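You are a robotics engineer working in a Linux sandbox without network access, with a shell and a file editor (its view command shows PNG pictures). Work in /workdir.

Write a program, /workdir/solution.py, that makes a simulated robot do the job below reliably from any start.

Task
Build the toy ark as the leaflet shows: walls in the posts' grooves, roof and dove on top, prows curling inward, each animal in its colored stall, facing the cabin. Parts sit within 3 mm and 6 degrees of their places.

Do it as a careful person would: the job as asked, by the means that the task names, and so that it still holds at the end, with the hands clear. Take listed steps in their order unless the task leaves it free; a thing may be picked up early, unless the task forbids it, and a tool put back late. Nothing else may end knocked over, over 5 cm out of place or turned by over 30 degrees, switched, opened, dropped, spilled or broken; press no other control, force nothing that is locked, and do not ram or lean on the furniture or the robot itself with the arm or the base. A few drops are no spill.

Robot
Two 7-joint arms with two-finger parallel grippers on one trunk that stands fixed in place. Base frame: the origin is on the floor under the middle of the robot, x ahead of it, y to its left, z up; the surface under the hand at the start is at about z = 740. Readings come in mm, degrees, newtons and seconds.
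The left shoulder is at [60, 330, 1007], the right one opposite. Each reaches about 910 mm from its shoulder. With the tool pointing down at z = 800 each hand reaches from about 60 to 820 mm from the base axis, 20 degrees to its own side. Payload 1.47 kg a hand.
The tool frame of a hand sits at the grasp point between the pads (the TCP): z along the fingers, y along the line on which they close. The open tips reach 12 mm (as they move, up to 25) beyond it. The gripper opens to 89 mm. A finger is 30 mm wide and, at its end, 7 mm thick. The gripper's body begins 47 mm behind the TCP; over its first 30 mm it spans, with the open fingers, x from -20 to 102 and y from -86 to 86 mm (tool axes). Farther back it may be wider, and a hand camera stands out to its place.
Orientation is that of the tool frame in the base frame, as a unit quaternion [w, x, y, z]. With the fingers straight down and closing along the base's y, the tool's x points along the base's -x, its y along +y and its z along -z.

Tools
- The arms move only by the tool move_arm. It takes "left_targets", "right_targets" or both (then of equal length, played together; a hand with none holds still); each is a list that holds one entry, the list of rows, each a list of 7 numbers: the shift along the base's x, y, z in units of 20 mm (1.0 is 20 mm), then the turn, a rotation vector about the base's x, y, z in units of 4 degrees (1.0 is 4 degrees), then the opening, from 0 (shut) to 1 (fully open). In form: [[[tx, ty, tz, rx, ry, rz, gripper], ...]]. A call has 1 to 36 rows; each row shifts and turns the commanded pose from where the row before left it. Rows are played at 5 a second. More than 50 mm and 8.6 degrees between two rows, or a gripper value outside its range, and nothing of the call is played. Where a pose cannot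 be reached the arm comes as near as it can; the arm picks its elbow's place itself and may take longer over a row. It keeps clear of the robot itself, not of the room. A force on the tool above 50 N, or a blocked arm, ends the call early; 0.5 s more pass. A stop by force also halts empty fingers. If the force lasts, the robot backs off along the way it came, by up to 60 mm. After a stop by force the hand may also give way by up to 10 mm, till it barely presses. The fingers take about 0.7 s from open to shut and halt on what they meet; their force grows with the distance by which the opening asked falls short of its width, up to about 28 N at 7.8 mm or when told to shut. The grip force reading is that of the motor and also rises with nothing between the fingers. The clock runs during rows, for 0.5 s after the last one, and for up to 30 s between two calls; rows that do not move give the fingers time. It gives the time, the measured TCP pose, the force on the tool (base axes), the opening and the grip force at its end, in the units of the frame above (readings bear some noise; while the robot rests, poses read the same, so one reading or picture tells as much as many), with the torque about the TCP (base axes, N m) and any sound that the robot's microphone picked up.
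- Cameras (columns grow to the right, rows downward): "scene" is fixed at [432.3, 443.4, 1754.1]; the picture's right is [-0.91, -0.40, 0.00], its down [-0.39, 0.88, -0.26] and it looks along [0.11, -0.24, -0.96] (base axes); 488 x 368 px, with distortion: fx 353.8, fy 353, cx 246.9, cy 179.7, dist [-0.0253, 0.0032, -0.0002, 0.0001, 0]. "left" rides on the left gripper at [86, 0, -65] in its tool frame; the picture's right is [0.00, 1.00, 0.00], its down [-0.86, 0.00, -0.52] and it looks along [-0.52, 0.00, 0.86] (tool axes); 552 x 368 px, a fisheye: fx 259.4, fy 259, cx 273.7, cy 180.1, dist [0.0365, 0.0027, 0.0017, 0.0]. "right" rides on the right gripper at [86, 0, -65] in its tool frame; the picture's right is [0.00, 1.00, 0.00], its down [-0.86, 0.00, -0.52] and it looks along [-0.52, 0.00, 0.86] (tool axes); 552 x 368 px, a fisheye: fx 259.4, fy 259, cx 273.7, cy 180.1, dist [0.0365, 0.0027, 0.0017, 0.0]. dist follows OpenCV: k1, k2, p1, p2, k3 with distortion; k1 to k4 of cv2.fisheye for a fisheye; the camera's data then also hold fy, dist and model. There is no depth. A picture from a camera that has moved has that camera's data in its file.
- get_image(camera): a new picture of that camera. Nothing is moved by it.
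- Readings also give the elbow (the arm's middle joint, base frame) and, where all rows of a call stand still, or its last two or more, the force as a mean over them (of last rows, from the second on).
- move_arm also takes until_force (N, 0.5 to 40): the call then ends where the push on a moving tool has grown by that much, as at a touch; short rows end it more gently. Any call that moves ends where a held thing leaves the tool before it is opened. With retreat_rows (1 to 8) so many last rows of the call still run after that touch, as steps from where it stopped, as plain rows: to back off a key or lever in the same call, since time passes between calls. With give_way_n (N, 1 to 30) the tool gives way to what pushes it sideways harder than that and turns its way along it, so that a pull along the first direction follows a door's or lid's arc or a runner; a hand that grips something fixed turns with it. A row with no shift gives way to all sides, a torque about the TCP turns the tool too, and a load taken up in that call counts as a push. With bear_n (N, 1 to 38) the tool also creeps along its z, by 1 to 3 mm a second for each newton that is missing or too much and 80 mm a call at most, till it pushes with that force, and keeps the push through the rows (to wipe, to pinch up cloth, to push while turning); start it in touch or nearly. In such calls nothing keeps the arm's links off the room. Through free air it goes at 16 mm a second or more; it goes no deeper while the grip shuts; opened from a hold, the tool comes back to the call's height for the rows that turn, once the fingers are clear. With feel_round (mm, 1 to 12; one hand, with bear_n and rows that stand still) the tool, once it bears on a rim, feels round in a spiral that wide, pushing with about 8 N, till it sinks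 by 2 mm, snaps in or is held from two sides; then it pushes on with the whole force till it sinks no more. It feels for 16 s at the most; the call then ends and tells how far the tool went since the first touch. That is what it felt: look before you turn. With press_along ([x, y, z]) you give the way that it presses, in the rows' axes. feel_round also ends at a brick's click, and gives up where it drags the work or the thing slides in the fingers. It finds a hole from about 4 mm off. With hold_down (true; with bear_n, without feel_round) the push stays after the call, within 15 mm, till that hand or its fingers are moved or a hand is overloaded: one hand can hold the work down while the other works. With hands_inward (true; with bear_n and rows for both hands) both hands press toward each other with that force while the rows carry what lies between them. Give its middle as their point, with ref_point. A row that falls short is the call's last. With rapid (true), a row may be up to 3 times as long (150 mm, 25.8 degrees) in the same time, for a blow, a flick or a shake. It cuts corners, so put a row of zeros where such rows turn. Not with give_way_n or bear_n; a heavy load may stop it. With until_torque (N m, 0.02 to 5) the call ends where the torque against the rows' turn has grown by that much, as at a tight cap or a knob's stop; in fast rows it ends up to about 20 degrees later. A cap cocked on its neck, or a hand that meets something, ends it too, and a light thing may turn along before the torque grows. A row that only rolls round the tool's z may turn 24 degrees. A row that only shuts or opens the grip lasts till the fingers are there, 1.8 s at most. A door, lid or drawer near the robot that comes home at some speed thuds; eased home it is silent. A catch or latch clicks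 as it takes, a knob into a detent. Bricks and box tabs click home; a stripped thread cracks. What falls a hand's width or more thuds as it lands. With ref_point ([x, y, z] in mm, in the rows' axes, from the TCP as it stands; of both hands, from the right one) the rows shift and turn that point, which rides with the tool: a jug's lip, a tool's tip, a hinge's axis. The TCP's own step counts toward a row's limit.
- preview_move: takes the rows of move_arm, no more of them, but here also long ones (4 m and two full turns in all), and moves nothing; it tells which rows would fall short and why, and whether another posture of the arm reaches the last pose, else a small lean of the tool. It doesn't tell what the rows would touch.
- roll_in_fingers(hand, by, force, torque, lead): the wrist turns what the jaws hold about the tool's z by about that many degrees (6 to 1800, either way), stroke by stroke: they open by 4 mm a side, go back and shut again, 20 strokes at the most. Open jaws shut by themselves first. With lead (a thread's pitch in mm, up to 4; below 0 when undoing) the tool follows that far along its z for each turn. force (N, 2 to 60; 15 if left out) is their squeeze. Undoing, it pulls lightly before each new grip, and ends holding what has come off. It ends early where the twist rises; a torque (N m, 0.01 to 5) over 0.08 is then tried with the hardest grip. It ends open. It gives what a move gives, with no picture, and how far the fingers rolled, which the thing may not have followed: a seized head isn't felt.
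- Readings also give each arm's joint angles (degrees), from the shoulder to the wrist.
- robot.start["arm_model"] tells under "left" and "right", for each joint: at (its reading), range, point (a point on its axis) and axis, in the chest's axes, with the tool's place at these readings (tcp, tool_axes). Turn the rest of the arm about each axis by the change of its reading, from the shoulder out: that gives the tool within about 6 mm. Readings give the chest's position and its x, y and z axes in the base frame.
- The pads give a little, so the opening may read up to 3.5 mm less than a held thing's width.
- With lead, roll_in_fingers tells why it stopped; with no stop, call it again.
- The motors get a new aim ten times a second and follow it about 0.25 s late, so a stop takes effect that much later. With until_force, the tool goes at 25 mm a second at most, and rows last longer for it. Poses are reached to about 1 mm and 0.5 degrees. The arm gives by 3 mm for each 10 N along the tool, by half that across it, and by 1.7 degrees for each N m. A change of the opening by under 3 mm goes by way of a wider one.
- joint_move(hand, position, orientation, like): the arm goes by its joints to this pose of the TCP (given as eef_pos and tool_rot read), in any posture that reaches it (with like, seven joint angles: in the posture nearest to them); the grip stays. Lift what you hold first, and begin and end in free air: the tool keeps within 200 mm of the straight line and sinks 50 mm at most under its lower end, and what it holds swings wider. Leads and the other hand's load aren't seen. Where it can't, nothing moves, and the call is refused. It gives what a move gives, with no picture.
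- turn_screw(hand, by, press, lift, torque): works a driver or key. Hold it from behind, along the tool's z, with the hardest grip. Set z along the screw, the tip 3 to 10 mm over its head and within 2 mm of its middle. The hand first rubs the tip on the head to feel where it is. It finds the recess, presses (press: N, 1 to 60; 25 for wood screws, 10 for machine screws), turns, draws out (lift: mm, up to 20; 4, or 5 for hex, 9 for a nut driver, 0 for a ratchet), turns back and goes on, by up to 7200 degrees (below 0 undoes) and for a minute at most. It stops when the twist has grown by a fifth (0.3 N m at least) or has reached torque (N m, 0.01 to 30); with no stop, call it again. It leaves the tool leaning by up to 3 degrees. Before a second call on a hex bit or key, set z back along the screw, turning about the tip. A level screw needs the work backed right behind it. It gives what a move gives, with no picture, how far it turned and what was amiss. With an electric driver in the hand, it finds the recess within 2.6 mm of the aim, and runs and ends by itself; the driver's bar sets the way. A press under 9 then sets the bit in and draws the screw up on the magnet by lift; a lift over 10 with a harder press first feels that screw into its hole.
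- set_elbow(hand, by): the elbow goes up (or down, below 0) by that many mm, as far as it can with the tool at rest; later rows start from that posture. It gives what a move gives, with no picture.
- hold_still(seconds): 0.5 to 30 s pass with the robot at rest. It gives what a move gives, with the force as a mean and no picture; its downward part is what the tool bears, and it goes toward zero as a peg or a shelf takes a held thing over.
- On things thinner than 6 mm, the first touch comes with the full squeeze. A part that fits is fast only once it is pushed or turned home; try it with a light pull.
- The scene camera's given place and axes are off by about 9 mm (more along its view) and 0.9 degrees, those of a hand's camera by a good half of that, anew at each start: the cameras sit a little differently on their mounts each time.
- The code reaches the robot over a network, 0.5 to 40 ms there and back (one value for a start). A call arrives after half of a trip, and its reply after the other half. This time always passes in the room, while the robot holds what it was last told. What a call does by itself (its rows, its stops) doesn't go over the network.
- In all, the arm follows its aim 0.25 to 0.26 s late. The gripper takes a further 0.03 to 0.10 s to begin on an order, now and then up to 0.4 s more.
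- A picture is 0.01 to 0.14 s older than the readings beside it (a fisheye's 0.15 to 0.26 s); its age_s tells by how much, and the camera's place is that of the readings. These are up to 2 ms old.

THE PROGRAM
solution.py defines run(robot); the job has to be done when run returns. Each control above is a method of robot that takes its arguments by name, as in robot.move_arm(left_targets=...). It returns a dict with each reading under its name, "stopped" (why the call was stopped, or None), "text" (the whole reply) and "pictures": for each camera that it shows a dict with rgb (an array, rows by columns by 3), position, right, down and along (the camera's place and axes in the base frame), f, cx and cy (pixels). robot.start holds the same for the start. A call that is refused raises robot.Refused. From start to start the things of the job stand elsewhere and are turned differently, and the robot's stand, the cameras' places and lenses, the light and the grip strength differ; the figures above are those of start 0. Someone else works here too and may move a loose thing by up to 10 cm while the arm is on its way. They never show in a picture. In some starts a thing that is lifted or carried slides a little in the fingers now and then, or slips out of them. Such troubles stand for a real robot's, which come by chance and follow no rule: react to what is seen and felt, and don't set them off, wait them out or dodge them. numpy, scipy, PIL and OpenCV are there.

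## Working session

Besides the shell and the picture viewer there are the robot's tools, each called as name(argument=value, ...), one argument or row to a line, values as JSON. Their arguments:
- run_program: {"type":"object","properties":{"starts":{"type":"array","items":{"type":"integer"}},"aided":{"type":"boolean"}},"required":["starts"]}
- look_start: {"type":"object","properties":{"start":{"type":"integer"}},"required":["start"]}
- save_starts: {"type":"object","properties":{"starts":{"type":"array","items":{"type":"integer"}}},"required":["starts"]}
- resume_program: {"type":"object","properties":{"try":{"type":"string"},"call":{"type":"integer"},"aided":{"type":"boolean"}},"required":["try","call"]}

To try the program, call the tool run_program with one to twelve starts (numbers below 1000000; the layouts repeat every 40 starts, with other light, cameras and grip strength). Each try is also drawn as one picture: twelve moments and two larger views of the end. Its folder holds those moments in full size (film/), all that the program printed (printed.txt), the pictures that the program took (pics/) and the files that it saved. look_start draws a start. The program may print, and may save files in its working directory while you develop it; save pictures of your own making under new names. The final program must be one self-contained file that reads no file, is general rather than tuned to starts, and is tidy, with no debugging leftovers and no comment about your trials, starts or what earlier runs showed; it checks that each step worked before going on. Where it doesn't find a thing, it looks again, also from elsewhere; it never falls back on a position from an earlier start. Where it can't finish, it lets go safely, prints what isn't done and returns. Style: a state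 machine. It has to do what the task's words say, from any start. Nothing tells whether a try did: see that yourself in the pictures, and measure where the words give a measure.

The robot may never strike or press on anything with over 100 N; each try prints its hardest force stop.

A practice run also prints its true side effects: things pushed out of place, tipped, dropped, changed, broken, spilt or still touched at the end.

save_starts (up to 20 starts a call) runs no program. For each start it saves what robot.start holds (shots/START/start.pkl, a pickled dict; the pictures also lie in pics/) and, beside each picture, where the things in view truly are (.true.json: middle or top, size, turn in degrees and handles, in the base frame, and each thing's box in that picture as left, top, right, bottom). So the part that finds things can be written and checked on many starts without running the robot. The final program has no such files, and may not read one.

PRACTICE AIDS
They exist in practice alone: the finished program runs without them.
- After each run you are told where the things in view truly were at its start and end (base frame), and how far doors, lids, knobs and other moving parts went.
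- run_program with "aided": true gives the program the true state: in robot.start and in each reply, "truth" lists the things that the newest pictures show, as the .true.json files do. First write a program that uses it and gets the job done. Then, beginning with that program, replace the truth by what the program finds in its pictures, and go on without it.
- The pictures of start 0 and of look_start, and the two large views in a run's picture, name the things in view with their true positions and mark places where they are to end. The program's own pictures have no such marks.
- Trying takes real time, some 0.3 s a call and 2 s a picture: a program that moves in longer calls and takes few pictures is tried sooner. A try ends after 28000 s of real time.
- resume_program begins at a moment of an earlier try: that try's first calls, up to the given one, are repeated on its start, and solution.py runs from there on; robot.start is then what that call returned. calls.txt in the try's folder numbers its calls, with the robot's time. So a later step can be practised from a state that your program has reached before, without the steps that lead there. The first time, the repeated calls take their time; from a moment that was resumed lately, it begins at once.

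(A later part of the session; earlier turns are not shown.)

```bash
cd /workdir; cat src/d_scene.py
```

```text
# ------------------------------------------------------------------ what stands where

STOCK = {"post": 4, "door wall": 1, "window wall": 1, "end wall": 2, "elephant": 2, "giraffe": 2, "lion": 2,
         "sheep": 2, "prow": 2, "roof": 1, "dove": 1}
WALLS = ("door wall", "window wall", "end wall")
CONVINCING = 1.0
HOVER = 65.0


class Job(NamedTuple):
    """A part's seat on the hull (the dove's: on the roof), how deep it goes in, and what must be there before."""
    name: str
    x: float
    y: float
    yaw: float
    rim: float
    depth: float
    needs: tuple = ()


JOBS = [*(Job("post", x, y, yaw, DECK, POST_DEPTH) for x, y, yaw in POST_SOCKETS),
        *(Job(name, x, y, yaw, DECK + CABIN, CABIN, ("post",)) for name, x, y, yaw in (
            ("window wall", 0, 36, 0), ("door wall", 0, -36, 0), ("end wall", 55, 0, 90), ("end wall", -55, 0, 90))),
        *(Job(name, x, y, 180 if x > 0 else 0, DECK, STALL_DEPTH)
          for name, (x, _) in STALLS.items() for y in (STALL_ROW, -STALL_ROW)),
        Job("prow", PROW_END, 0, 0, DECK, PROW_DEPTH), Job("prow", -PROW_END, 0, 180, DECK, PROW_DEPTH),
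        Job("roof", 0, 0, 0, DECK + CABIN, PLUG_DEPTH, ("post", *WALLS)),
        Job("dove", 0, 0, 0, RIDGE, PEG_DEPTH, ("roof",))]


class Place(NamedTuple):
    """A pose for a part, in the frame of the thing that takes it this deep (None: on the table)."""
    offset: np.ndarray
    anchor: Thing = None
    depth: float = 0.0
    cost: float = 0.0

    @property
    def pose(self):
        return self.anchor.pose @ self.offset if self.anchor else self.offset

    @property
    def rise(self):
        return max(HOVER, self.depth + 20)

    def holds(self, part, millimetres=3.0, degrees=6.0):
        return (length(carry(self.pose, part.model.middle) - part.middle) < millimetres and
                length(twist(self.pose, part.pose)) < degrees)


def separation(first, second):
    """The least distance between two things, seen from above."""
    first, second = (carry(thing.pose, thing.model.cloud)[:, :2] for thing in (first, second))
    return cKDTree(second).query(first)[0].min()


class Scene:
    def __init__(self):
        self.hull, self.leaflet, self.rack, self.holder = map(Thing, ("hull", "leaflet", "full rack", "holder"))
        self.parts = [Thing(name) for name, count in STOCK.items() for _ in range(count)]
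        self.things = [self.hull, self.leaflet, self.rack, self.holder] + self.parts
        self.table, self.highest = 740.0, 840.0
        self.tabletop, self.bare = np.ones(Layer.SHAPE, bool), np.zeros(Layer.SHAPE)

    def known(self, *but):
        return [thing for thing in self.things if thing.pose is not None and thing not in but]

    def missing(self, things=None):
        return [thing for thing in things or self.things if thing.offset is None]

    def loose(self, *but):
        return [part for part in self.known(*but) if part in self.parts and part.anchor is None]

    def top(self):
        """The height above which nothing on the table is in the way."""
        standing = [thing for thing in self.known(self.leaflet) if not isinstance(thing.anchor, Arm)]
        self.highest = max([self.highest] + [carry(thing.pose, thing.model.corners)[:, 2].max() for thing in standing])
        return self.highest

    def open_jobs(self):
        return [job for job in JOBS if not any(part.job is job for part in self.parts)]

    def ready_jobs(self):
        waiting = {job.name for job in self.open_jobs()}
        return [job for job in self.open_jobs() if not waiting & set(job.needs)]

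    def settle(self):
        """Count each part that sits in a seat of its kind, and no other, as doing that job."""
        for part in self.parts:
            if part.pose is not None and not isinstance(part.anchor, Arm):
                part.job, seats = None, [(job, seat) for job in self.open_jobs() + [part.job] if job and
                                         job.name == part.name for seat in self.seats(job)]
                part.job, seat = next((pair for pair in seats if pair[1].holds(part)), (None, None))
                part.attach(seat and seat.anchor)

    def seats(self, job):
        """The job's place; for a part that is the same from both sides, also turned round."""
        anchor = next(part for part in self.parts if part.name == "roof") if job.name == "dove" else self.hull
        if anchor.pose is None:
            return []
        back = 180 if job.name == "dove" and anchor.pose[:3, 0] @ self.hull.pose[:3, 0] < 0 else 0
        return [Place(flat(job.x, job.y, job.rim - job.depth, job.yaw + back + yaw), anchor, job.depth)
                for yaw in ((0, 180) if job.name in (*WALLS, "roof") else (0,))]

    def neighbours(self, thing, point):
        """The other parts about a point that could make way, the nearest first."""
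        if thing in self.parts and self.aboard(thing):
            near = [part for part in self.known(thing) if part.job and part.name in (*STALLS, *WALLS, "prow")]
        else:
            near = [part for part in self.loose(thing) if part.name not in WALLS]
        near = [(length((part.middle - point)[:2]), part) for part in near]
        return [part for distance, part in sorted(near, key=lambda pair: pair[0]) if distance < 100]

    def over_deck(self, points):
        points = carry(inverse(self.hull.pose), points)
        return (points[:, 2] > DECK - 5) & (self.hull.model.distance(points * (X + Y) + 5 * Z, 12) < 10)

    def aboard(self, part):
        return self.over_deck([part.middle])[0]

    def free_spots(self, part, radius, reserved):
        """Well spread spots of bare table before the hull, with the room to spare around a part of this radius."""
        cells = Layer.cells()
        taken = np.vstack([*reserved, *(carry(thing.pose, thing.model.cloud) for thing in self.known(part))])
        room = np.minimum(cKDTree(taken[:, :2]).query(cells)[0], self.bare.ravel() + 15) - radius
        usable = (room > 0) & (self.bare.ravel() > radius + 5) & (cells[:, 0] < self.hull.pose[0, 3] - 30)
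        usable &= length(cells - part.middle[:2]) > 40
        spots = []
        while usable.any() and len(spots) < 16:
            best = np.argmax(np.where(usable, np.minimum(room, 50) - np.abs(cells[:, 1]) / 15, -np.inf))
            spots.append((cells[best], room[best]))
            usable &= length(cells - cells[best]) > 55
        return spots

    def slots(self, name, on_end=False):
        """Where the rack or the holder can take such a part, also standing on an end if asked."""
        if name in WALLS and self.rack.pose is not None:
            rests = [rest for rest in MODELS[name].rests if rest[2, 2] > 0.9 or on_end and abs(rest[2, 0]) > 0.9]
            return [(self.rack, self.rack.pose @ flat(0, y, SLOT_FLOOR, yaw) @ rest) for y, long in RACK_SLOTS
                    if (long < 80) == (name == "end wall") for rest in rests for yaw in (0, 180)[:1 + on_end]
                    if np.ptp(carry(rest, MODELS[name].corners)[:, 0]) < long]
        if name in ("prow", "dove") and self.holder.pose is not None:
            return [(self.holder, self.holder.pose @ flat(x, 0, SLOT_FLOOR, yaw)) for x, wide in HOLDER_SLOTS
                    for yaw in (0, 90, 180, 270) if (wide > 12) == (name == "prow")]
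        return []

    def clashes(self, trial, *but):
        """Whether the trial would share its room with a known thing."""
        points = carry(trial.pose, 0.8 * trial.model.cloud[::3] + 0.2 * trial.model.middle)
        return any((other.model.distance(carry(inverse(other.pose), points), 1) < -1).mean() > 0.3 or
                   length(other.middle - trial.middle) < 12 for other in self.known(*but)
                   if length(other.middle - trial.middle) < other.model.radius + trial.model.radius)

    def gap(self, trial):
        """How far the trial stays clear of the table and of all known things; below zero it cuts into one."""
        points = carry(trial.pose, trial.model.cloud)
        return min(points[:, 2].min() - self.table,
                   *(other.model.distance(carry(inverse(other.pose), points), 5).min() for other in self.known()))

    def judge(self, name, pose, views, others, spread, turning=True):
        """Fit a pose, and those turned from it that look alike, to the edges; gives the best one's merit and thing."""
        model, rated = MODELS[name], []
        close = min(length(view.eye - carry(pose, model.middle)) for view in views) < 220
        for yaw in (0, *(model.turns if turning else ())):
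            trial = Thing(name, pose @ flat(*model.middle, yaw) @ shift(-model.middle), spread)
            share, count = refine(trial, views, others, spread, spans=COARSE if close or model.radius > 80 else FINE)
            rated.append((share, count, likeness(trial, views, others)[0], trial))
            if share + rated[0][2] < CONVINCING - 0.45 and not yaw:
                break
        share, _, paint, best = max(rated, key=lambda r: (r[0] - 0.5) * r[1] / rated[0][1] + r[2])
        if name == "post" and share + paint > CONVINCING - 0.45:
            ends = [np.eye(4)] + [shift(2 * model.middle + foot * Z) @ turn(X, 180)
                                  for foot in (0, POST_DEPTH) if best.pose[2, 2] < 0.9]
            ways = [Thing(name, best.pose @ end @ turn(Z, yaw), spread) for end in ends for yaw in range(0, 360, 90)]
            best = max(ways, key=lambda trial: contrast(trial, views, others) + 2.5 * (trial is ways[0]))
            share, _ = refine(best, views, others, spread)
        return share + paint, best

    def confirm(self, thing, views):
        """Whether the views leave the thing near its pose, which they then improve."""
        others = self.known(thing)
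        if likeness(thing, views, others)[1] < min(0.2, (35 / thing.model.radius) ** 2):
            return True
        merit, trial = self.judge(thing.name, thing.pose, views, others, thing.play, False)
        if merit > CONVINCING - 0.3:
            thing.pose = trial.pose
        return merit > CONVINCING - 0.3

    def examine(self, part, views):
        """See whether a part that was seated is still there, and whether it is raised, tipped or turned round."""
        others, pose = self.known(part), part.pose
        near = best_views(views, part.middle, part.model.radius, others, 4)
        if not near or likeness(part, near, others)[1] < 0.2:
            return
        tips = [(0, 0, 0)] if part.name in ("post", *WALLS) else [(0, 0, 0), 9 * Y, -9 * Y, 12 * X, -12 * X]
        poses = [pose] + [pose @ shift(3 * Z) @ turn(tip) for tip in tips] + [pose @ turn(Z, 180)] * (part.name in STALLS)
        share, best = best_fit(part.name, poses, near, others, ADRIFT)
        if share < 0.47 or share + likeness(best, near, others)[0] < CONVINCING - 0.3:
            part.lose()
        elif not Place(pose).holds(best):
            part.pose, part.play = best.pose, ADRIFT

    def notice_gaps(self, view):
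        """Give up the poses of nearby things where the view shows bare table instead."""
        for thing in self.loose():
            if length(thing.middle - view.eye) < 330:
                score, share = likeness(thing, [view], self.known(thing))
                if score < -0.25 and share > 0.5:
                    thing.lose()

    def adopt(self, rated, least):
        """Give the best of the rated poses to the things that are missing; says whether any was taken."""
        before = len(self.missing())
        for merit, trial in sorted(rated, key=lambda pair: -pair[0]):
            wanted = [thing for thing in self.missing() if thing.name == trial.name]
            if merit > least and wanted and not self.clashes(trial):
                wanted[0].pose, wanted[0].play, wanted[0].merit = trial.pose, trial.play, merit
        return len(self.missing()) < before

    def candidates(self, things, views, height, fallen=False, floor=0.0):
        """Rated poses of the missing ones among the things, from blobs of their paint at a height above a floor."""
        names, rated = [thing.name for thing in things if thing.offset is None], []
        layer = Layer(views, self.table + floor + height, self.known(floor and self.hull)) if names else None
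        for name in sorted(set(names)):
            model, count = MODELS[name], names.count(name) + 3
            allowed = self.over_deck(layer.points).reshape(Layer.SHAPE) if floor else self.tabletop
            seeds = list(layer.peaks(model.paint, model.radius, allowed)[:count])
            seeds += [thing.last_seen for thing in things if thing.name == name and thing.offset is None
                      and thing.last_seen is not None and not (fallen or floor)]
            if name == "sheep" and not fallen:
                seeds += list(Layer(views, self.table + 6, self.known()).peaks(GREEN, 20, allowed)[:count])
            for seed in seeds:
                near = best_views(views, seed, model.radius, self.known(), 5)
                rests = model.rests[1:] if fallen else model.rests[:1]
                found = guesses(model, rests, np.r_[seed[:2], self.table + floor], near) if near else []
                rated += [self.judge(name, pose, near, self.known(), ON_LEVEL)
                          for score, pose in found if score > 0.2 and not self.clashes(Thing(name, pose))]
        return rated

    def search(self, things, views, height, least=CONVINCING):
        """Look for things that stand on the table."""
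        while self.adopt(self.candidates(things, views, height), least):
            pass

    def slot_candidates(self, views):
        """Rated poses of the missing parts in the rack and the holder."""
        rated = []
        for name in sorted({part.name for part in self.missing(self.parts)}):
            for _, pose in self.slots(name):
                near = best_views(views, carry(pose, MODELS[name].middle), 20, self.known(), 6)
                if near and not self.clashes(Thing(name, pose)):
                    merit, trial = self.judge(name, pose, near, self.known(), IN_SLOT, False)
                    rated.append((merit + 0.2, trial))
        return rated

    def tumbled_candidates(self, part, views):
        """Rated poses of a part that may lean on or lie on top of other things, about where it was last seen."""
        model, known, found = part.model, self.known(), []
        allowed = (length(Layer.cells() - part.last_seen[:2]) < 180).reshape(Layer.SHAPE)
        for height in (12, 38, DECK + 12, DECK + 45):
            layer = Layer(views, self.table + height, [other for other in known if other in self.parts])
            for seed in layer.peaks(model.paint, model.radius, allowed)[:3]:
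                near = best_views(views, seed, model.radius, known, 4)
                found += tumble(model, shift(seed - model.middle), near, (7, 7, 9, 120, 120, 120)) if len(near) > 1 else []
        found = [guess for guess in sorted(found, key=lambda guess: -guess[0])
                 if guess[0] > 0.3 and not self.clashes(Thing(part.name, guess[1]))]
        return [self.judge(part.name, pose, near, known, ADRIFT) for pose in distinct(model, found, 8)
                if (near := best_views(views, carry(pose, model.middle), model.radius, known, 5))]

    def search_parts(self, views):
        """Look for the missing parts in the slots, standing on the table, lying on it, and lying anyhow."""
        while self.adopt(self.slot_candidates(views), CONVINCING + 0.3):
            pass
        standing = [part for part in self.parts if part.name not in WALLS]
        while self.missing(self.parts):
            rated = self.slot_candidates(views) + self.candidates(standing, views, 28)
            if self.adopt(rated, CONVINCING + 0.25):
                continue
            rated += self.candidates(self.parts, views, 8, fallen=True)
            strays = [part for part in self.missing(self.parts) if part.last_seen is not None]
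            rated += self.candidates(strays, views, 8, fallen=True, floor=DECK)
            rated += [(merit - 0.08, trial) for part in strays for merit, trial in self.tumbled_candidates(part, views)
                      if abs(self.gap(trial)) < 3.5]
            if not self.adopt(rated, CONVINCING):
                break

    def search_fixtures(self, views):
        """With the hull found: the table's extent, the leaflet behind the hull, the rack and the holder."""
        bare = cv2.morphologyEx((Layer(views, self.table, []).evidence(TABLE) > 0.45).astype("u1"),
                                cv2.MORPH_OPEN, np.ones((5, 5)))
        if bare.any():
            left, top, wide, high = cv2.boundingRect(bare)
            self.tabletop[:] = False
            self.tabletop[max(top - 2, 0):, max(left - 2, 0):left + wide + 2] = True
        if self.leaflet.pose is None:
            model, start = self.leaflet.model, shift(self.hull.pose[:2, 3], self.table)
            steps = itertools.product(range(60, 300, 20), range(-240, 241, 40), (-12, 0, 12))
            poses = moved(start, start[:3, 3], list(steps))
            near = best_views(views, start[:3, 3] + 160 * X, 150, [], 6)
            score, pose = climb(model, poses[support(model, poses, near).argmax()], near, 22, 6, 8)
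            if score > 0.3:
                self.leaflet.pose, self.leaflet.merit = pose, score
        self.search([self.rack], views, 45, 0.7)
        self.search([self.holder], views, 20, 0.7)
        if self.rack.pose is not None:
            self.rack.model = MODELS["rack"]

    def map_table(self, views):
        """For each cell of the table, how far it is to the table's edge or to something unknown."""
        layer = Layer(views, self.table, self.known())
        clutter = layer.average(lambda view, pixels: 1 - view.evidence(pixels, TABLE).clip(0)) > 0.65
        clutter = cv2.morphologyEx(clutter.astype("u1"), cv2.MORPH_OPEN, np.ones((5, 5))) | ~self.tabletop
        self.bare = Layer.STEP * cv2.distanceTransform(np.pad(1 - clutter, 1), cv2.DIST_L2, 5)[1:-1, 1:-1]
```

```bash
cd /workdir; cat src/g_build.py
```

```text
# ------------------------------------------------------------------ the job

SWEEP = [(500, 400, 980, 180, 15), (640, 380, 980, 180, 35), (560, 330, 960, -90, 0), (430, 170, 960, -45, 0),
         (520, 60, 980, 90, 0), (620, 80, 980, 180, 35)]
DECK_VIEWS = [(90, 180, 0, 145), (130, -90, 0, 145), (20, 90, 0, 145), (60, 180, 30, 160)]
SEARCHES, MOVES_PER_JOB, LOOKS_PER_MOVE, SETBACKS = 3, 9, 4, 40


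class Builder:
    """The state machine: each state acts, checks what came of it and returns the next state."""

    def __init__(self, robot):
        self.robot, self.scene = robot, Scene()
        self.arms = [Arm(robot, side) for side in ("left", "right")]
        self.move = self.origin = None
        self.views, self.sought, self.moves = [], [], Counter()
        self.searches = self.looks = self.setbacks = self.inspections = 0

    def run(self):
        state = self.survey
        while state:
            state = self.step(state)

    def step(self, state):
        try:
            return state()
        except (Setback, self.robot.Refused) as trouble:
            print(f"{state.__name__}: {trouble}")
            self.setbacks += 1
            return None if self.setbacks > SETBACKS + 3 else self.finish if self.setbacks > SETBACKS else self.recover

    # -------------------------------------------------------------- helpers

    def held(self):
        return next((part for part in self.scene.parts if part.anchor in self.arms), None)

    def insist_on_hold(self):
        if self.move.arm.width < 2.5:
            raise Setback(f"the {self.move.thing.name} has left the fingers")

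    def suits(self, place, room=0.0):
        """Whether the held part, as it lies in the fingers, can be taken to the place."""
        _, part, arm, grasp, _, _ = self.move
        return place is self.origin or (
            (place.pose @ inverse(part.offset))[2, 2] < -0.45 and
            Planner(self.scene, self.arms).fits(arm, part, place, grasp._replace(tool=inverse(part.offset)), room))

    def go(self, arm, goal, *then):
        """Take one arm to the goal, above everything, with the other one out of its way."""
        for mover, pose in [(other, other.parking) for other in self.arms if other is not arm] + [(arm, goal)]:
            part = self.held()
            hang = length(carry(part.offset, part.model.corners)).max() if part and part.anchor is mover else 0
            if length((mover.aim - pose)[:3, 3]) > 1 or length(twist(mover.aim, pose)) > 1:
                mover.travel(pose, self.scene.top() + 35 + max(hang, 35), *(then if mover is arm else ()))

    def tour(self, arm, poses):
        """Pictures from those of the poses that the arm can take."""
        views = []
        for pose in poses:
            pose = arm.aloft(pose, self.scene.top() + (130 if self.held() else 40))
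            if arm.reaches([pose]):
                self.go(arm, pose)
                views.append(arm.look())
        return views

    def sweep(self, arms):
        """Pictures of the whole table, from other places with each search."""
        back, swing = 25 * self.searches, 20 * self.searches
        return [view for arm in arms for view in self.tour(arm, [
            shift(x - back, y * arm.sign, z) @ down((yaw + swing) * arm.sign, lean) for x, y, z, yaw, lean in SWEEP])]

    def circle_round(self, arm, point):
        """Pictures of a spot from all sides."""
        return self.tour(arm, [shift(point[:2], self.scene.table + 170) @ down(yaw * arm.sign, lean) @ shift(out * X)
                               for yaw, lean, out in ((-80, 0, 15), (180, 15, 0), (80, 0, 15), (10, 0, 15))])

    def watch(self, arm, thing):
        """Look from where the arm is, and insist that the thing is still in its place."""
        view = arm.look()
        if not self.scene.confirm(thing, [view]):
            thing.lose()
        self.scene.notice_gaps(view)
        if thing.pose is None:
            raise Setback(f"the {thing.name} is not seen where it was")
        return view

    # -------------------------------------------------------------- finding things

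    def survey(self):
        """Find the hull, adjust both cameras on its deck, and find everything else."""
        scene, hull = self.scene, self.scene.hull
        far = self.sweep(self.arms)
        table = np.array([(x, y, scene.table) for x in range(470, 800, 6) for y in range(-330, 330, 6)])
        for arm in self.arms:
            shown = [(view, table[view.shows(table, []) & (length(table - view.eye) < 450)])
                     for view in far if view.camera is arm.camera]
            arm.camera.learn_colours(np.vstack([view.colours(view.project(points)[None])[0] for view, points in shown]))
        scene.search([hull], far, DECK, 0.6)
        if hull.pose is None:
            self.searches += 1
            return self.survey if self.searches < SEARCHES else self.finish
        calibrate(hull, far, [], (10, 7, 4))
        views = far + [view for arm in self.arms[::-1] for view in self.tour(arm, [
            shift(hull.pose[:2, 3] + (0, side * arm.sign), scene.table + height) @ down(yaw * arm.sign, lean)
            for side, yaw, lean, height in DECK_VIEWS])]
        calibrate(hull, views, [], COARSE)
        scene.table = hull.pose[2, 3]
        scene.search_fixtures(views)
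        scene.search_parts(views)
        scene.map_table(views)
        self.views = views
        return self.choose

    def search(self):
        """Look for what is missing: first around where it was last seen, then all over the table."""
        scene, part = self.scene, self.held()
        arms = [part.anchor] if part else self.arms
        spots = [thing.last_seen for thing in scene.missing() if thing.last_seen is not None]
        if spots and not self.searches:
            self.views = self.circle_round(min(arms, key=lambda arm: length(arm.shoulder - spots[0])), spots[0])
        else:
            self.views = self.views[-20:] + self.sweep(arms)
        self.searches += 1
        scene.search([scene.hull], self.views, DECK, 0.6)
        if scene.hull.pose is not None:
            if scene.missing([scene.leaflet, scene.rack, scene.holder]) and len(self.views) > 3:
                scene.search_fixtures(self.views)
            scene.search_parts(self.views)
        self.sought = scene.missing()
        return self.choose

    def inspect(self):
        """Look the work over from all sides; a part that does not sit right is taken up again."""
        scene = self.scene
        self.inspections += 1
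        views = [view for arm in self.arms
                 for view in self.circle_round(arm, scene.hull.middle + 110 * arm.sign * Y)]
        if not scene.confirm(scene.hull, views):
            scene.hull.lose()
            return self.choose
        before = scene.open_jobs()
        for part in scene.known():
            if part.job:
                scene.examine(part, views)
        scene.settle()
        return self.finish if scene.open_jobs() == before else self.choose

    # -------------------------------------------------------------- moving things

    def choose(self):
        """Decide on the next move: for the first open job, in the leaflet's order, that can be done."""
        scene, planner = self.scene, Planner(self.scene, self.arms)
        if any(thing not in self.sought for thing in scene.missing()):
            self.sought, self.searches = scene.missing(), 0
        if scene.missing([scene.hull, *scene.parts]) and self.searches < SEARCHES:
            return self.search
        if scene.hull.pose is None:
            return self.finish
        scene.settle()
        if self.held():
            return self.replan
        for job in scene.ready_jobs():
            self.move = planner.next_move(job) if self.moves[job] < MOVES_PER_JOB else None
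            if self.move:
                self.moves[job] += 1
                self.move.thing.moves += 1
                self.looks = 0
                return self.approach
        return self.inspect if self.inspections < SEARCHES else self.finish

    def approach(self):
        """Hover above the thing and make sure of its pose."""
        _, thing, arm, grasp, _, pull = self.move
        expected = Place(thing.pose)
        self.go(arm, shift(HOVER * Z) @ thing.pose @ grasp.tool, thing.pose @ grasp.tool)
        arm.grip(grasp.opening)
        self.watch(arm, thing)
        if any(part not in self.sought for part in self.scene.missing()):
            return self.choose
        if not expected.holds(thing, 5, 10):
            return self.choose
        return self.pick if pull is None else self.drag

    def drag(self):
        _, thing, arm, grasp, _, pull = self.move
        hook = thing.pose @ grasp.tool
        arm.edge(shift(12 * Z) @ hook)
        if arm.steer(np.eye(4), hook, 1, 2, 3):
            if arm.pose[2, 3] > hook[2, 3] + 4:
                raise Setback(f"the finger did not get behind the edge of the {thing.name}")
            arm.glide(shift(2 * Z) @ arm.aim)
        arm.glide(shift(pull) @ arm.aim, 5, 12)
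        arm.glide(shift(-3 * unit(pull)) @ arm.aim)
        arm.glide(arm.within_reach(shift(HOVER * Z) @ arm.aim))
        thing.lose()
        return self.choose

    def pick(self):
        _, part, arm, grasp, _, _ = self.move
        tool = part.pose @ grasp.tool
        if arm.glide(shift(30 * Z) @ tool, 5, 4) or arm.steer(np.eye(4), tool, 0.7, 5, 4):
            arm.barred.append(shift(HOVER * Z) @ tool)
            part.lose()
            raise Setback(f"the hand met something on its way down to the {part.name}")
        arm.grip(0)
        if abs(arm.width + 1 - grasp.width) > (2.5 if grasp.square else 8):
            part.lose()
            raise Setback(f"the fingers closed to {arm.width:.0f} mm on the {part.name}, not {grasp.width:.0f}")
        error = inverse(tool) @ arm.pose
        self.origin = Place(part.pose, cost=1.0)
        part.anchor, part.job = arm, None
        part.offset = inverse(grasp.tool @ shift(error[:3, 3] * (X + Z)) @ turn(twist(np.eye(4), error) * Y))
        arm.edge(shift(HOVER * Z) @ arm.aim, 10)
        return self.transport if grasp.square else self.measure

    def measure(self):
        """Show the held part to the other hand's camera, from three sides, to see how it lies in the fingers."""
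        _, part, arm, grasp, _, _ = self.move
        other, towards, views = self.arms[arm is self.arms[0]], 80 * arm.sign, []
        shows = [shift(510, 80 * arm.sign, self.scene.top() + 130) @ down(towards + (90 + roll) * arm.sign)
                 for roll in (-45, 0, 45)]
        self.go(arm, shows[0], shows[1])
        viewpoint = shift(carry(shows[1] @ part.offset, part.model.middle)) @ down(towards + 180, 70, towards)
        viewpoint = viewpoint @ shift(-30, 0, -95 - part.model.radius)
        other.travel(viewpoint @ shift(-70 * Z), self.scene.top() + 70, viewpoint)
        other.glide(viewpoint)
        for show in shows:
            arm.glide(show)
            arm.rest()
            views.append(other.look())
            views[-1].tool = inverse(arm.pose) @ other.pose
        other.glide(viewpoint @ shift(-70 * Z))
        self.insist_on_hold()
        part.offset = fit_in_hand(part, views, arm.width, grasp.square)
        return self.replan

    def transport(self):
        _, part, arm, _, place, _ = self.move
        tool = place.pose @ inverse(part.offset)
        self.looks += 1
        self.go(arm, shift(place.rise * Z) @ tool, tool)
        return self.align

    def align(self):
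        """Above the place: see where it is now, and whether the part has slid in the fingers."""
        _, part, arm, _, place, _ = self.move
        view = self.watch(arm, place.anchor) if place.anchor in self.scene.parts + [self.scene.hull] else arm.look()
        self.insist_on_hold()
        if self.looks == 1 and self.move.grasp.square and part.name not in WALLS and slippage(part, view):
            return self.measure
        return self.insert if self.suits(place) else self.replan

    def replan(self):
        """With a part in the hand: go on to its place if that still can be done, or else set it down."""
        _, part, _, _, place, _ = self.move
        if self.looks >= LOOKS_PER_MOVE or not self.suits(place):
            stops = sorted(Planner(self.scene, self.arms).stops(part, lying=True), key=lambda stop: (
                stop.cost + 10 * (stop.pose[2, 2] < 0.9)))
            place = next((stop for stop in stops if self.suits(stop, 1.5)), self.origin)
            self.move, self.looks = self.move._replace(place=place), 1
        return self.transport

    def sunk(self):
        """How far the held part's foot is below the rim of its place."""
        _, part, _, _, place, _ = self.move
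        self.insist_on_hold()
        return place.pose[2, 3] + place.depth - part.pose[2, 3]

    def insert(self):
        """Lower the part; where it meets the rim, feel for the opening."""
        _, part, arm, _, place, _ = self.move
        rim, wall = shift(place.depth * Z) @ place.pose, part.name in WALLS
        for attempt in range(8 if wall else min(self.looks, 2)):
            miss = 0.3 * np.sqrt(attempt * self.looks) * turn(Z, 137.5 * attempt + 90 * self.looks)[:3, 0]
            touched = any(arm.steer(part.offset, shift(miss + height * Z) @ rim, gain)
                          for height, gain in ((12, 1), (5, 1), (2.5, 0.5))[bool(attempt):])
            touched = touched or arm.glide(shift(-7 * Z) @ arm.aim, 1.5, 2.5)
            if not place.depth and touched and (self.sunk() > -2 or self.looks > 2):
                return self.release
            if self.sunk() < -0.9 - 0.6 * self.looks:
                break
            for radius in () if wall or not place.depth else (1.0, 1.6, 2.2):
                if self.sunk() < 2.5:
                    arm.rub(radius, 2.5)
            if self.sunk() > 2.5:
                return self.press
            arm.glide(shift(6 * Z) @ arm.aim)
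        return self.withdraw

    def press(self):
        """Take the part down till it bears, ease it on if that is short of its seat, and check the depth."""
        _, part, arm, _, place, _ = self.move
        for radius in (0.6, 1.2, 0):
            bears = (arm.glide(shift(min(self.sunk() - place.depth - 2, -2) * Z) @ arm.aim, 3, 2.5) or
                     arm.glide(shift(-6 * Z) @ arm.aim, 2, 2.5))
            short = place.depth - self.sunk()
            if short < 1.3:
                break
            if radius:
                arm.rub(radius, 5)
        leeway = 1 + 0.6 * self.looks
        seated = bears and -1 - leeway < short < (18 if part.name in WALLS and place.depth > 18 else leeway)
        return self.release if seated else self.withdraw

    def withdraw(self):
        _, part, arm, _, place, _ = self.move
        arm.glide(shift((place.rise - place.depth + self.sunk()) * Z) @ arm.aim)
        if self.looks >= LOOKS_PER_MOVE:
            raise Setback(f"the {part.name} does not go into its place")
        return self.measure

    def release(self):
        """Let go, rise, and see that the part stays in its place."""
        _, part, arm, grasp, place, _ = self.move
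        part.attach(None)
        part.pose, part.play = place.pose, IN_SLOT if place.anchor else ON_LEVEL
        arm.grip(grasp.opening)
        arm.edge(arm.within_reach(shift(HOVER * Z) @ arm.aim))
        self.watch(arm, part)
        if part.name == "post" and place.anchor and arm.aim[2, 2] > -0.85:
            self.scene.confirm(part, self.circle_round(arm, part.middle))
        return self.choose

    # -------------------------------------------------------------- trouble, and the end

    def recover(self):
        """See what the hands hold, and back them away."""
        for arm in self.arms:
            arm.rest()
            arm.aim, part = arm.pose, self.held()
            if part and part.anchor is arm and arm.width < 2.5:
                part.lose()
            if not arm.opening and not (self.held() and part.anchor is arm):
                arm.grip(arm.width + 2 * GAP)
            if arm.pose[2, 3] < self.scene.top() + 30:
                arm.glide(arm.within_reach(shift(HOVER * Z) @ arm.aim), 5, 15)
        if self.views:
            return self.choose
        self.searches += 1
        return self.survey if self.searches < SEARCHES else self.finish

    def finish(self):
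        part = self.held()
        if part:
            arm, tool = part.anchor, self.origin.pose @ inverse(part.offset)
            self.go(arm, shift(HOVER * Z) @ tool, tool)
            arm.glide(shift(-2 * Z) @ tool, 3, 3)
            part.attach(None)
            arm.grip(arm.width + 2 * GAP)
        self.go(self.arms[0], self.arms[0].parking)
        undone = Counter(job.name for job in self.scene.open_jobs())
        print("Not done: " + ", ".join(f"{count} x {name}" for name, count in undone.items()) if undone
              else "The ark is built.")


def run(robot):
    Builder(robot).run()
```

```bash
cd /workdir; cat src/b_models.py; cat dev/hook.py; cat tools/lg2.sh
```

```text
# ------------------------------------------------------------------ the toy

TABLE, WOOD, BROWN, CREAM, RED, ORANGE, YELLOW, GREY, WHITE, GREEN, BLUE, BLACK = range(12)

DECK, CABIN, RIDGE = 54.0, 72.0, 50.0
STALL_DEPTH, POST_DEPTH, PROW_DEPTH, PLUG_DEPTH, PEG_DEPTH = 6.5, 14.0, 14.0, 8.0, 14.0
POST_SOCKETS = [(55, 36, 0), (-55, 36, 90), (-55, -36, 180), (55, -36, -90)]
STALLS = {"elephant": (96, GREY), "giraffe": (-96, YELLOW), "lion": (144, ORANGE), "sheep": (-144, WHITE)}
STALL_ROW, PROW_END = 21.0, 182.0
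RACK_SLOTS = [(-57, 62), (-19, 100), (19, 62), (57, 100)]
HOLDER_SLOTS = [(-58, 16), (0, 9.5), (58, 16)]
SLOT_FLOOR, SLOT_DEPTH = 6.0, 14.0


def decal(paint, thickness, outline):
    return Prism(paint, "y", -thickness / 2 - 0.05, thickness / 2 + 0.05, outline)


def hull_model(beam=(72, 71.5, 70.2, 68, 64.6, 58.9, 51, 40.1, 25.8, 7.7), stall=(41.2, 17.2), socket=(21, 15)):
    half = np.c_[[0, 30, 60, 80, 100, 120, 140, 160, 180, 200], beam]
    half = np.vstack([half[:0:-1] * [-1, 1], half])
    outline = np.vstack([half, half[::-1] * [1, -1]])
    floors = [(paint, STALL_DEPTH, oblong(x, y, *stall))
              for x, paint in STALLS.values() for y in (-STALL_ROW, STALL_ROW)]
    floors += [(BROWN, POST_DEPTH, oblong(x, y, socket[0], socket[0])) for x, y, _ in POST_SOCKETS]
    floors += [(BROWN, PROW_DEPTH, oblong(x, 0, socket[1], socket[1])) for x in (-PROW_END, PROW_END)]
    prisms = [Prism(WOOD, "z", 0, DECK, outline, [hole for _, _, hole in floors])]
    prisms += [Prism(paint, "z", 0, DECK - depth, hole) for paint, depth, hole in floors]
    model = Model("hull", prisms, 5)
    model.edges = model.edges[model.edges[:, 0, 2] > DECK - STALL_DEPTH - 0.1]
    upward = model.skin[:, 1, 2] > 0.5
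    model.skin, model.skin_paints = model.skin[upward], model.skin_paints[upward]
    return model


def post_model(groove=7.2, depth=5, foot=14):
    g, d = groove / 2, depth - 10
    notched = [(10, 10), (-10, 10), (-10, g), (d, g), (d, -g), (-10, -g), (-10, -10),
               (-g, -10), (-g, d), (g, d), (g, -10), (10, -10)]
    return Model("post", [block(BROWN, (-10, 10), (-10, 10), (0, foot)), Prism(BROWN, "z", foot, 86, notched)], 3,
                 (30, -30))


def wall_model(name, long, paint, pictures):
    prisms = [block(CREAM, (-long / 2, long / 2), (-3, 3), (0, 71))]
    return Model(name, prisms + [decal(paint, 6, outline) for outline in pictures], 4, ())


def animal_model(name, outline, spots=()):
    prisms = [block(GREEN, (-20, 20), (-8, 8), (0, 8)), Prism(STALLS[name][1], "y", -7, 7, outline)]
    return Model(name, prisms + [decal(BROWN, 14, spot) for spot in spots], 2.5)


def roof_model(ridge=138, long=138, eave=(52, 10, 13), shoulder=35, plug=(44, 31), hole=8.5):
    wide, under, over = eave
    section = [(-wide, under), (wide, under), (wide, over), (8, shoulder), (-8, shoulder), (-wide, over)]
    return Model("roof", [Prism(RED, "x", -long / 2, long / 2, section),
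                          Prism(BROWN, "z", shoulder, 50, oblong(0, 0, ridge, 16), [oblong(0, 0, hole, hole)]),
                          block(WOOD, (-plug[0], plug[0]), (-plug[1], plug[1]), (0, under))], 4, ())


def stand_model(name, long, wide, slots, boards=()):
    plate = Prism(WOOD, "z", 0, SLOT_FLOOR + SLOT_DEPTH, oblong(0, 0, long, wide), [oblong(*slot) for slot in slots])
    return Model(name, [plate] + [Prism(CREAM, "z", SLOT_FLOOR, 77, oblong(*board)) for board in boards], 5)


def leaflet_model():
    """The leaning sheet; the bare table before it is part of what it is known by."""
    model = Model("leaflet", [Prism(WHITE, "y", -208, 208, [(0, 0), (4, 0), (142, 268), (138, 268)])], 8)
    sheet = model.skin[(model.skin[:, 1, 0] < 0) & (model.skin[:, 0, 2] < 70)]
    apron = np.array([[(x, y, 0), Z] for x in (-8, -20) for y in range(-200, 201, 20)] +
                     [[(x, y, 0), Z] for x in (2, 10, 18) for y in (-235, -220, 220, 235)])
    model.skin, model.skin_paints = np.vstack([sheet, apron]), np.repeat([WHITE, TABLE], [len(sheet), len(apron)])
    return model


GIRAFFE = [(-17, 8), (-11.5, 8), (-10.2, 27), (0, 27), (2, 8), (7.2, 8), (8, 36), (13, 65), (21, 63.5), (22, 67.5),
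           (14.5, 74), (13.5, 80), (11, 80), (10.3, 74), (7.3, 72), (-1.3, 43), (-14.5, 39), (-17.5, 35)]
LION = [(-19, 8), (-13.4, 8), (-12, 17.5), (1, 17.5), (1.5, 8), (8.4, 8), (9, 20), (14.2, 23), (16, 27), (21, 29),
        (21.3, 33.5), (18.3, 38), (14.2, 43), (5.7, 44.5), (0, 40), (-1.5, 33), (-17.2, 32), (-19.7, 27)]
ELEPHANT = [(-19.7, 8), (-11, 8), (-10.5, 18), (-3, 18), (-2.5, 8), (6.3, 8), (6.5, 28), (12, 30), (14.7, 27),
            (16.7, 14), (20.7, 14.5), (22, 30), (20, 42.5), (13, 48), (-1, 45), (-12, 45.5), (-18, 40), (-20.3, 32)]
SHEEP = [(-14, 8), (-9, 8), (-8.7, 16), (2.7, 16), (3, 8), (8, 8), (8.7, 18), (11.4, 24), (18.5, 24.5), (21.4, 29),
         (17.4, 36.5), (10.4, 38), (7, 35), (-3.6, 36.5), (-13.6, 34.5), (-18.7, 28.5), (-17, 20), (-14, 18)]
DOVE = [(-4, 22), (5, 22), (11, 27), (13, 33), (18, 35), (14, 36.5), (10, 40), (5, 38.5), (3, 35), (-1, 46),
        (-10, 50), (-8, 34.5), (-19.5, 35.5), (-16.5, 27.5)]
PROW = [(-7, 0), (7, 0), (7, 16), (8.3, 28), (13.6, 43.5), (14.4, 58), (9.6, 66.5), (1, 68.7), (-5.6, 64.5),
        (-6, 57), (0, 54.5), (1, 45), (-4.2, 29), (-7, 16)]
DOOR = [(-14, 1), (14, 1), *circle(0, 39, 14)[:7]]

MODELS = {model.name: model for model in (
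    hull_model(), leaflet_model(), post_model(), roof_model(),
    wall_model("door wall", 98, GREEN, [DOOR]),
    wall_model("window wall", 98, BLUE, [circle(-20, 48, 9), circle(20, 48, 9)]),
    wall_model("end wall", 60, BLUE, [circle(0, 48, 9)]),
    animal_model("giraffe", GIRAFFE), animal_model("lion", LION, [circle(7.5, 32.5, 9)]),
    animal_model("elephant", ELEPHANT), animal_model("sheep", SHEEP),
    Model("dove", [Prism(WHITE, "y", -6, 6, DOVE), Prism(BROWN, "z", 0, 22, circle(0, 0, 3.7))], 2.5),
    Model("prow", [Prism(BROWN, "y", -7, 7, PROW)], 2.5),
    stand_model("rack", 125, 143, [(0, y, long, 7.5) for y, long in RACK_SLOTS]),
    stand_model("full rack", 125, 143, [], [(0, y, long - 2, 6) for y, long in RACK_SLOTS]),
    stand_model("holder", 160, 40, [(x, 0, wide, wide) for x, wide in HOLDER_SLOTS]))}


# ------------------------------------------------------------------ the hand

FULL_OPENING = 89.0
NOMINAL_MOUNT = shift(86, 0, -65)
NOMINAL_MOUNT[:3, :3] = np.array([[0, 1, 0], [-0.8558, 0, -0.5174], [-0.5174, 0, 0.8558]]).T


def fingertip(width):
    """How far the fingertips stand beyond the TCP at this opening."""
    return float(np.interp(width, [0, 13, 27, 45, 67, 89], [24.4, 25.1, 25.1, 23.6, 19.6, 12.4]))


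@lru_cache(None)
def hand_solid(width, with_camera=True):
    """Fingers, linkage, body and wrist in the tool frame."""
    pad, tip = width / 2, fingertip(width)
    elbow_y, elbow_z = np.interp(width, [13, 44, 89], [60, 73, 86]), np.interp(width, [13, 44, 89], [-37, -44, -60])
    prisms = [block(BLACK, (-28, 37), (-56, 56), (-100, -45)), block(BLACK, (-46, 46), (-56, 56), (-290, -100))]
    link = np.array([(pad + 3, tip - 40), (pad + 18, tip - 40), (elbow_y, elbow_z), (elbow_y, -85), (12, -85), (12, -47)])
    for side in (-1, 1):
        prisms += [block(BLACK, (-15.5, 15.5), sorted(side * np.array([pad, pad + 7.5])), (tip - 42, tip)),
                   block(BLACK, (-10, 10), sorted(side * np.array([pad + 7.5, pad + 13])), (tip - 42, tip - 9)),
                   Prism(BLACK, "x", -16, 16, link * [side, 1])]
    if with_camera:
        prisms += [block(BLACK, (-61, -28), (-22, 22), (-124, -80)), block(BLACK, (70, 116), (-23, 23), (-102, -53)),
                   block(BLACK, (36, 75), (-14, 14), (-130, -80))]
    return Solid(prisms)


# ================================================================== dev hook
import os, pickle, time, sys, traceback
np.set_printoptions(precision=2, suppress=True, linewidth=200)
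_LOG = open('log.txt', 'w', buffering=1)
_CLOCK = [0, 0]
def log(*a): print(f'[{_CLOCK[1]} {_CLOCK[0]:.0f}]', *a, file=_LOG)
def desc(t):
    T = t.pose
    return f"{t.name} lost" if T is None else f"{t.name} {T[:3,3].round(1)} yaw {heading(T[:3,0]):.1f} up {T[:3,2]}"
def dpose(A, B):
    D = inverse(A) @ B; return np.r_[D[:3, 3], twist(np.eye(4), D)]
NAMES = {'ark hull': 'hull', 'grooved post': 'post', 'ark roof': 'roof', 'curled prow': 'prow'}
def truedev(t):
    c = [x for x in _B[0].robot.truth or [] if NAMES.get(x['name'], x['name'].replace('wooden ', '')) == t.name]
    if not c or t.pose is None: return ''
    x = min(c, key=lambda x: length(x['centre'] - t.middle)); d = x['centre'] - t.middle
    return f"TRUE {d.round(1)} yaw {(x['yaw']-heading(t.pose[:3,0])+180)%360-180:.0f} tilt {x['tilt']}" if length(d) < 120 else ''
class Spy:
    def __init__(s, r): s.r = r; s.start = r.start; s.Refused = r.Refused; s.truth = None
    def __getattr__(s, n):
        f = getattr(s.r, n)
        def g(**k):
            try: o = f(**k)
            except s.Refused as e: log('REFUSED', n, e); raise
            _CLOCK[1] += 1; _CLOCK[0] = o.get('clock', _CLOCK[0])
            if n == 'get_image': s.truth = o.get('truth')
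            if o.get('stopped') and not k.get('until_force'): log('STOP', n, o['stopped'])
            t = o.get('text', '')
            for line in t.splitlines():
                if any(w in line for w in ('sound', 'reach', 'short', 'left the', 'slip')): log('TEXT', n, line[:200])
            return o
        return g
_look = Arm.look
def look(self):
    v = _look(self); v.call = _CLOCK[1]; v.side = self.side; v.width = self.width
    pickle.dump(dict(rgb=cv2.imencode('.png', v.rgb)[1], f=v.focal, c=v.centre, lens=v.lens, tool=v.tool, w=self.width, side=self.side, state=_STATE[0], truth=self.robot.truth, snap=snapshot(_B[0])), open(f'v{v.call:04d}.pkl', 'wb'))
    return v
Arm.look = look
_STATE, _B = [''], [None]
def _ref(b, x): return None if x is None else ('arm', b.arms.index(x)) if isinstance(x, Arm) else ('thing', b.scene.things.index(x))
def setev(c, e):
    c.evidence = e; cl = (np.indices((64, 64, 64)).reshape(3, -1) * 4 + 1.5 > 248).any(0); c.burnt_out = (e[TABLE].astype('f4') * (e[WHITE].astype('f4') + e[TABLE]) * cl).clip(0, 1)
def _place(b, p): return p and (p.offset, _ref(b, p.anchor), p.depth, p.cost)
def snapshot(b):
    S, m = b.scene, b.move
    return dict(things=[(t.offset, _ref(b, t.anchor), t.job and JOBS.index(t.job), t.play, t.last_seen, t.model.name) for t in S.things], table=S.table,
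                arms=[(a.aim, a.opening, a.camera.mount, a.pose, a.width) for a in b.arms], move=m and (m.cost, _ref(b, m.thing), _ref(b, m.arm), tuple(m.grasp), _place(b, m.place), m.pull),
                origin=_place(b, b.origin), moves={JOBS.index(j): n for j, n in b.moves.items()}, sought=[_ref(b, t) for t in b.sought],
                plain={k: v for k, v in vars(b).items() if isinstance(v, (int, float, str))})
def restore(b, s):
    S = b.scene
    get = lambda r: None if r is None else (b.arms if r[0] == 'arm' else S.things)[r[1]]
    place = lambda p: p and Place(p[0], get(p[1]), p[2], p[3])
    for t, (o, a, j, play, last, mn) in zip(S.things, s['things']):
        t.offset, t.anchor, t.job, t.play, t.last_seen, t.model = o, get(a), None if j is None else JOBS[j], play, last, MODELS[mn]
    S.table = s['table']
    for a, (aim, op, mount, pose, w) in zip(b.arms, s['arms']): a.aim, a.opening, a.camera.mount, a.pose, a.width = aim, op, mount, pose, w
    m = s['move']; b.move = m and Move(m[0], get(m[1]), get(m[2]), Grasp(*m[3]), place(m[4]), m[5]); b.origin = place(s['origin'])
    b.moves = Counter({JOBS[j]: n for j, n in s['moves'].items()}); b.sought = [get(r) for r in s['sought']]; vars(b).update(s['plain'])
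_step = Builder.step
def step(self, state):
    name = _STATE[0] = state.__name__; t = time.process_time(); m = self.move
    pickle.dump((name, snapshot(self)), open(f's{_CLOCK[1]:04d}_{name}.pkl', 'wb'))
    if name == 'approach':
        lean = lambda P: round(np.degrees(np.arccos(-(P @ m.grasp.tool)[2, 2].clip(-1, 1))))
        log('=====', m.arm.side, desc(m.thing), f'cost {m.cost:.1f} lean {lean(m.thing.pose)}', 'PULL' if m.place is None else f'{lean(m.place.pose)} -> {m.place.pose[:3,3].round(0)} {"STOP" if m.place.cost else ""} {"" if m.grasp.square else "ROUGH"} up {m.place.pose[2,:3].round(1)}', 'tool', m.grasp.tool[:3, 3].round(0))
    elif name not in ('choose', 'pick', 'transport', 'align', 'insert', 'press', 'release', 'replan'): log('state', name)
    if name == 'release':
        log('  seated at', dpose(m.place.pose, m.thing.pose), 'F', m.arm.force)
    nxt = _step(self, state)
    if nxt == self.recover: log('SETBACK in', name, _TROUBLE[0])
    if name in ('survey', 'search') or not os.path.exists('static.pkl'):
        pickle.dump(dict(ev=[a.camera.evidence for a in self.arms], top=self.scene.tabletop, bare=self.scene.bare, start={k: v for k, v in self.robot.start.items() if k != 'pictures'}), open('static.pkl', 'wb'))
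        log(name, f'cpu {time.process_time()-t:.0f}', 'missing', [x.name for x in self.scene.missing()])
    if name == 'survey':
        for x in self.scene.known(): log('   ', desc(x), f'{getattr(x,"merit",0):.2f}')
        log([dpose(NOMINAL_MOUNT, a.camera.mount) for a in self.arms])
    if name == 'pick' and m.thing.anchor: log('  picked w', m.arm.width, 'of', round(m.grasp.width, 1), 'dev', dpose(m.grasp.tool, inverse(m.thing.offset)))
    if DEV.get('until') and DEV['until'](self, nxt): return None
    return nxt
Builder.step = step
_TROUBLE = ['']
def print(*a, _p=print, **k):
    if 'file' in k: return _p(*a, **k)
    _TROUBLE[0] = ' '.join(map(str, a))
    if _STATE[0] == 'finish': _p(*a, **k)
_judge, _confirm = Scene.judge, Scene.confirm
def judge(self, *a, **k):
    r = _judge(self, *a, **k); self.lastmerit = r[0]; return r
def confirm(self, thing, views, *a, **k):
    p = thing.pose; self.lastmerit = -9; r = _confirm(self, thing, views, *a, **k)
    log('  confirm', _STATE[0], thing.name, r, f'{self.lastmerit:.2f}', dpose(p, thing.pose), truedev(thing)); return r
Scene.judge, Scene.confirm = judge, confirm
_slippage = slippage
def slippage(part, view):
    r = _slippage(part, view); log('  slippage', r, truedev(part)); return r
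def _traced(name):
    f = getattr(Arm, name)
    def g(self, *a, **k):
        r = f(self, *a, **k); b = _B[0]
        if _STATE[0] in ('insert', 'press') and (name == 'rub' or r or len(a) > 1 and a[1] in (1.5, 2, 3)):
            m = b.move; log('     ', name, a[0] if name == 'rub' else r, dpose(shift(m.place.depth * Z) @ m.place.pose, m.thing.pose), self.force)
        return r
    setattr(Arm, name, g)
_traced('rub'); _traced('glide')
def truetilt(t): return f"{truedev(t)} mine tilt {np.degrees(np.arccos(t.pose[2,2].clip(-1,1))):.0f}" if t.pose is not None else ''
_fit = fit_in_hand
def fit_in_hand(part, views, width, square):
    old = part.offset; t = time.process_time(); new = part.offset = _fit(part, views, width, square)
    log('  measured', dpose(old, new), 'vs injected', dpose(_TRUE[0], new) if _TRUE[0] is not None else '', truetilt(part), f'cpu {time.process_time()-t:.1f}'); return new
_examine, _adopt = Scene.examine, Scene.adopt
def examine(self, part, views):
    p = part.pose; _examine(self, part, views)
    if part.pose is None or not np.allclose(p, part.pose): log('  EXAMINE', desc(part), truetilt(part))
def adopt(self, rated, least):
    miss = self.missing(); r = _adopt(self, rated, least)
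    if _STATE[0] == 'search':
        for t in miss:
            if t.pose is not None: log('  FOUND', desc(t), f'{max(m for m, x in rated if x.pose is t.pose):.2f}', t.play == ADRIFT, truetilt(t))
    return r
Scene.examine, Scene.adopt = examine, adopt
_TRUE, _DONE, _RNG = [None], set(), np.random.default_rng(int(time.time()) + os.getpid())
_pick, _transport, _open = Builder.pick, Builder.transport, Scene.open_jobs
def pick(self):
    m = self.move; _TRUE[0] = None
    if m.thing.name in DEV.get('slide', ()) and m.thing not in _DONE and m.grasp.square and not m.place.cost:
        P = Planner(self.scene, self.arms); pad = shift(0, 0, fingertip(m.grasp.width) - 10)
        for _ in range(40):
            tool = shift(_RNG.uniform(2, 14) * Z) @ m.thing.pose @ m.grasp.tool @ pad @ turn(Y, _RNG.uniform(-25, 25) * _RNG.choice([.2, 1])) @ inverse(pad)
            g = m.grasp._replace(tool=inverse(m.thing.pose) @ tool); q = pinch(m.thing.model, g.tool @ pad, True)
            if q and P.fits(m.arm, m.thing, Place(m.thing.pose), g):
                _DONE.add(m.thing); self.move = m._replace(grasp=g); m.arm.glide(shift(HOVER * Z) @ tool); nxt = _pick(self); self.move = m
                _TRUE[0] = m.thing.offset; m.thing.offset = inverse(m.grasp.tool); log('  INJECT slide', dpose(m.thing.offset, _TRUE[0])); return nxt
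    return _pick(self)
def transport(self):
    m = self.move
    if m.thing.name in DEV.get('drop', ()) and m.thing not in _DONE and not m.place.cost:
        _DONE.add(m.thing); a = m.arm; end = m.place.pose @ inverse(m.thing.offset); t = _RNG.uniform(*DEV.get('along', (0, 1)))
        goal = shift((end - a.aim)[:3, 3] * t * [1, 1, 0]) @ a.aim; goal[2, 3] = self.scene.top() + 35 + length(carry(m.thing.offset, m.thing.model.corners)).max()
        goal = a.within_reach(goal @ turn(X, _RNG.choice([-1, 1]) * _RNG.uniform(5, 20)) @ turn(Y, _RNG.uniform(-10, 10)))
        a.glide(a.aloft(a.aim, goal[2, 3])); a.glide(goal); a.grip(60); a.grip(0); log('  INJECT drop at', m.thing.middle.round(), t); raise Setback('dev drop')
    return _transport(self)
Builder.pick, Builder.transport = pick, transport
Scene.open_jobs = lambda s: [j for j in _open(s) if j.name in DEV.get('only', STOCK)]
def run(robot):
    spy = Spy(robot); state = 'survey'; DEV.update(DEV.get('starts', {}).get(int(os.getcwd().split('start')[-1]), {}))
    if DEV.get('resume'):
        folder, call = DEV['resume']; folder = '/workdir/runs/' + folder
        st = pickle.load(open(folder + '/static.pkl', 'rb')); spy.start = {**st['start'], **{k: v for k, v in robot.start.items() if k.startswith(('left_', 'right_'))}}
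    b = _B[0] = Builder(spy)
    if DEV.get('resume'):
        fn = max((f for f in os.listdir(folder) if f.startswith(f's{call:04d}_{DEV.get("state","")}')), key=lambda f: os.path.getmtime(folder + '/' + f))
        state, snap = pickle.load(open(folder + '/' + fn, 'rb')); restore(b, snap); _CLOCK[1] = call
        for a, e in zip(b.arms, st['ev']): setev(a.camera, e)
        b.scene.tabletop, b.scene.bare = st['top'], st['bare']
    state = getattr(b, state)
    try:
        if DEV.get('first'): DEV['first'](b)
        while state: state = b.step(state)
        if DEV.get('last'): DEV['last'](b)
    except Exception:
        log(traceback.format_exc()); raise
    log('END', [j.name for j in b.scene.open_jobs()], f'cpu {time.process_time():.0f}', 'MB', __import__('resource').getrusage(0).ru_maxrss // 1000, 'setbacks', b.setbacks)
#!/bin/bash
# very condensed log
grep -v "^\[[0-9 ]*\]     [a-z]" /workdir/runs/$1/log.txt | grep -v -E "confirm (approach|align|release) [a-z ]* True|picked w|slippage 0.0|state (recover|search|drag|withdraw)|glide False|search cpu.*\[\]|array|SETBACK in transport transport: dev drop|seated at|glide True|rub " | sed -E 's/ +/ /g; s/\[ /[/g; s/ \]/]/g; s/up \[-?0\. -?0\. 1\.\]//g; s/ confirm / /' | cut -c1-${2:-160}
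```

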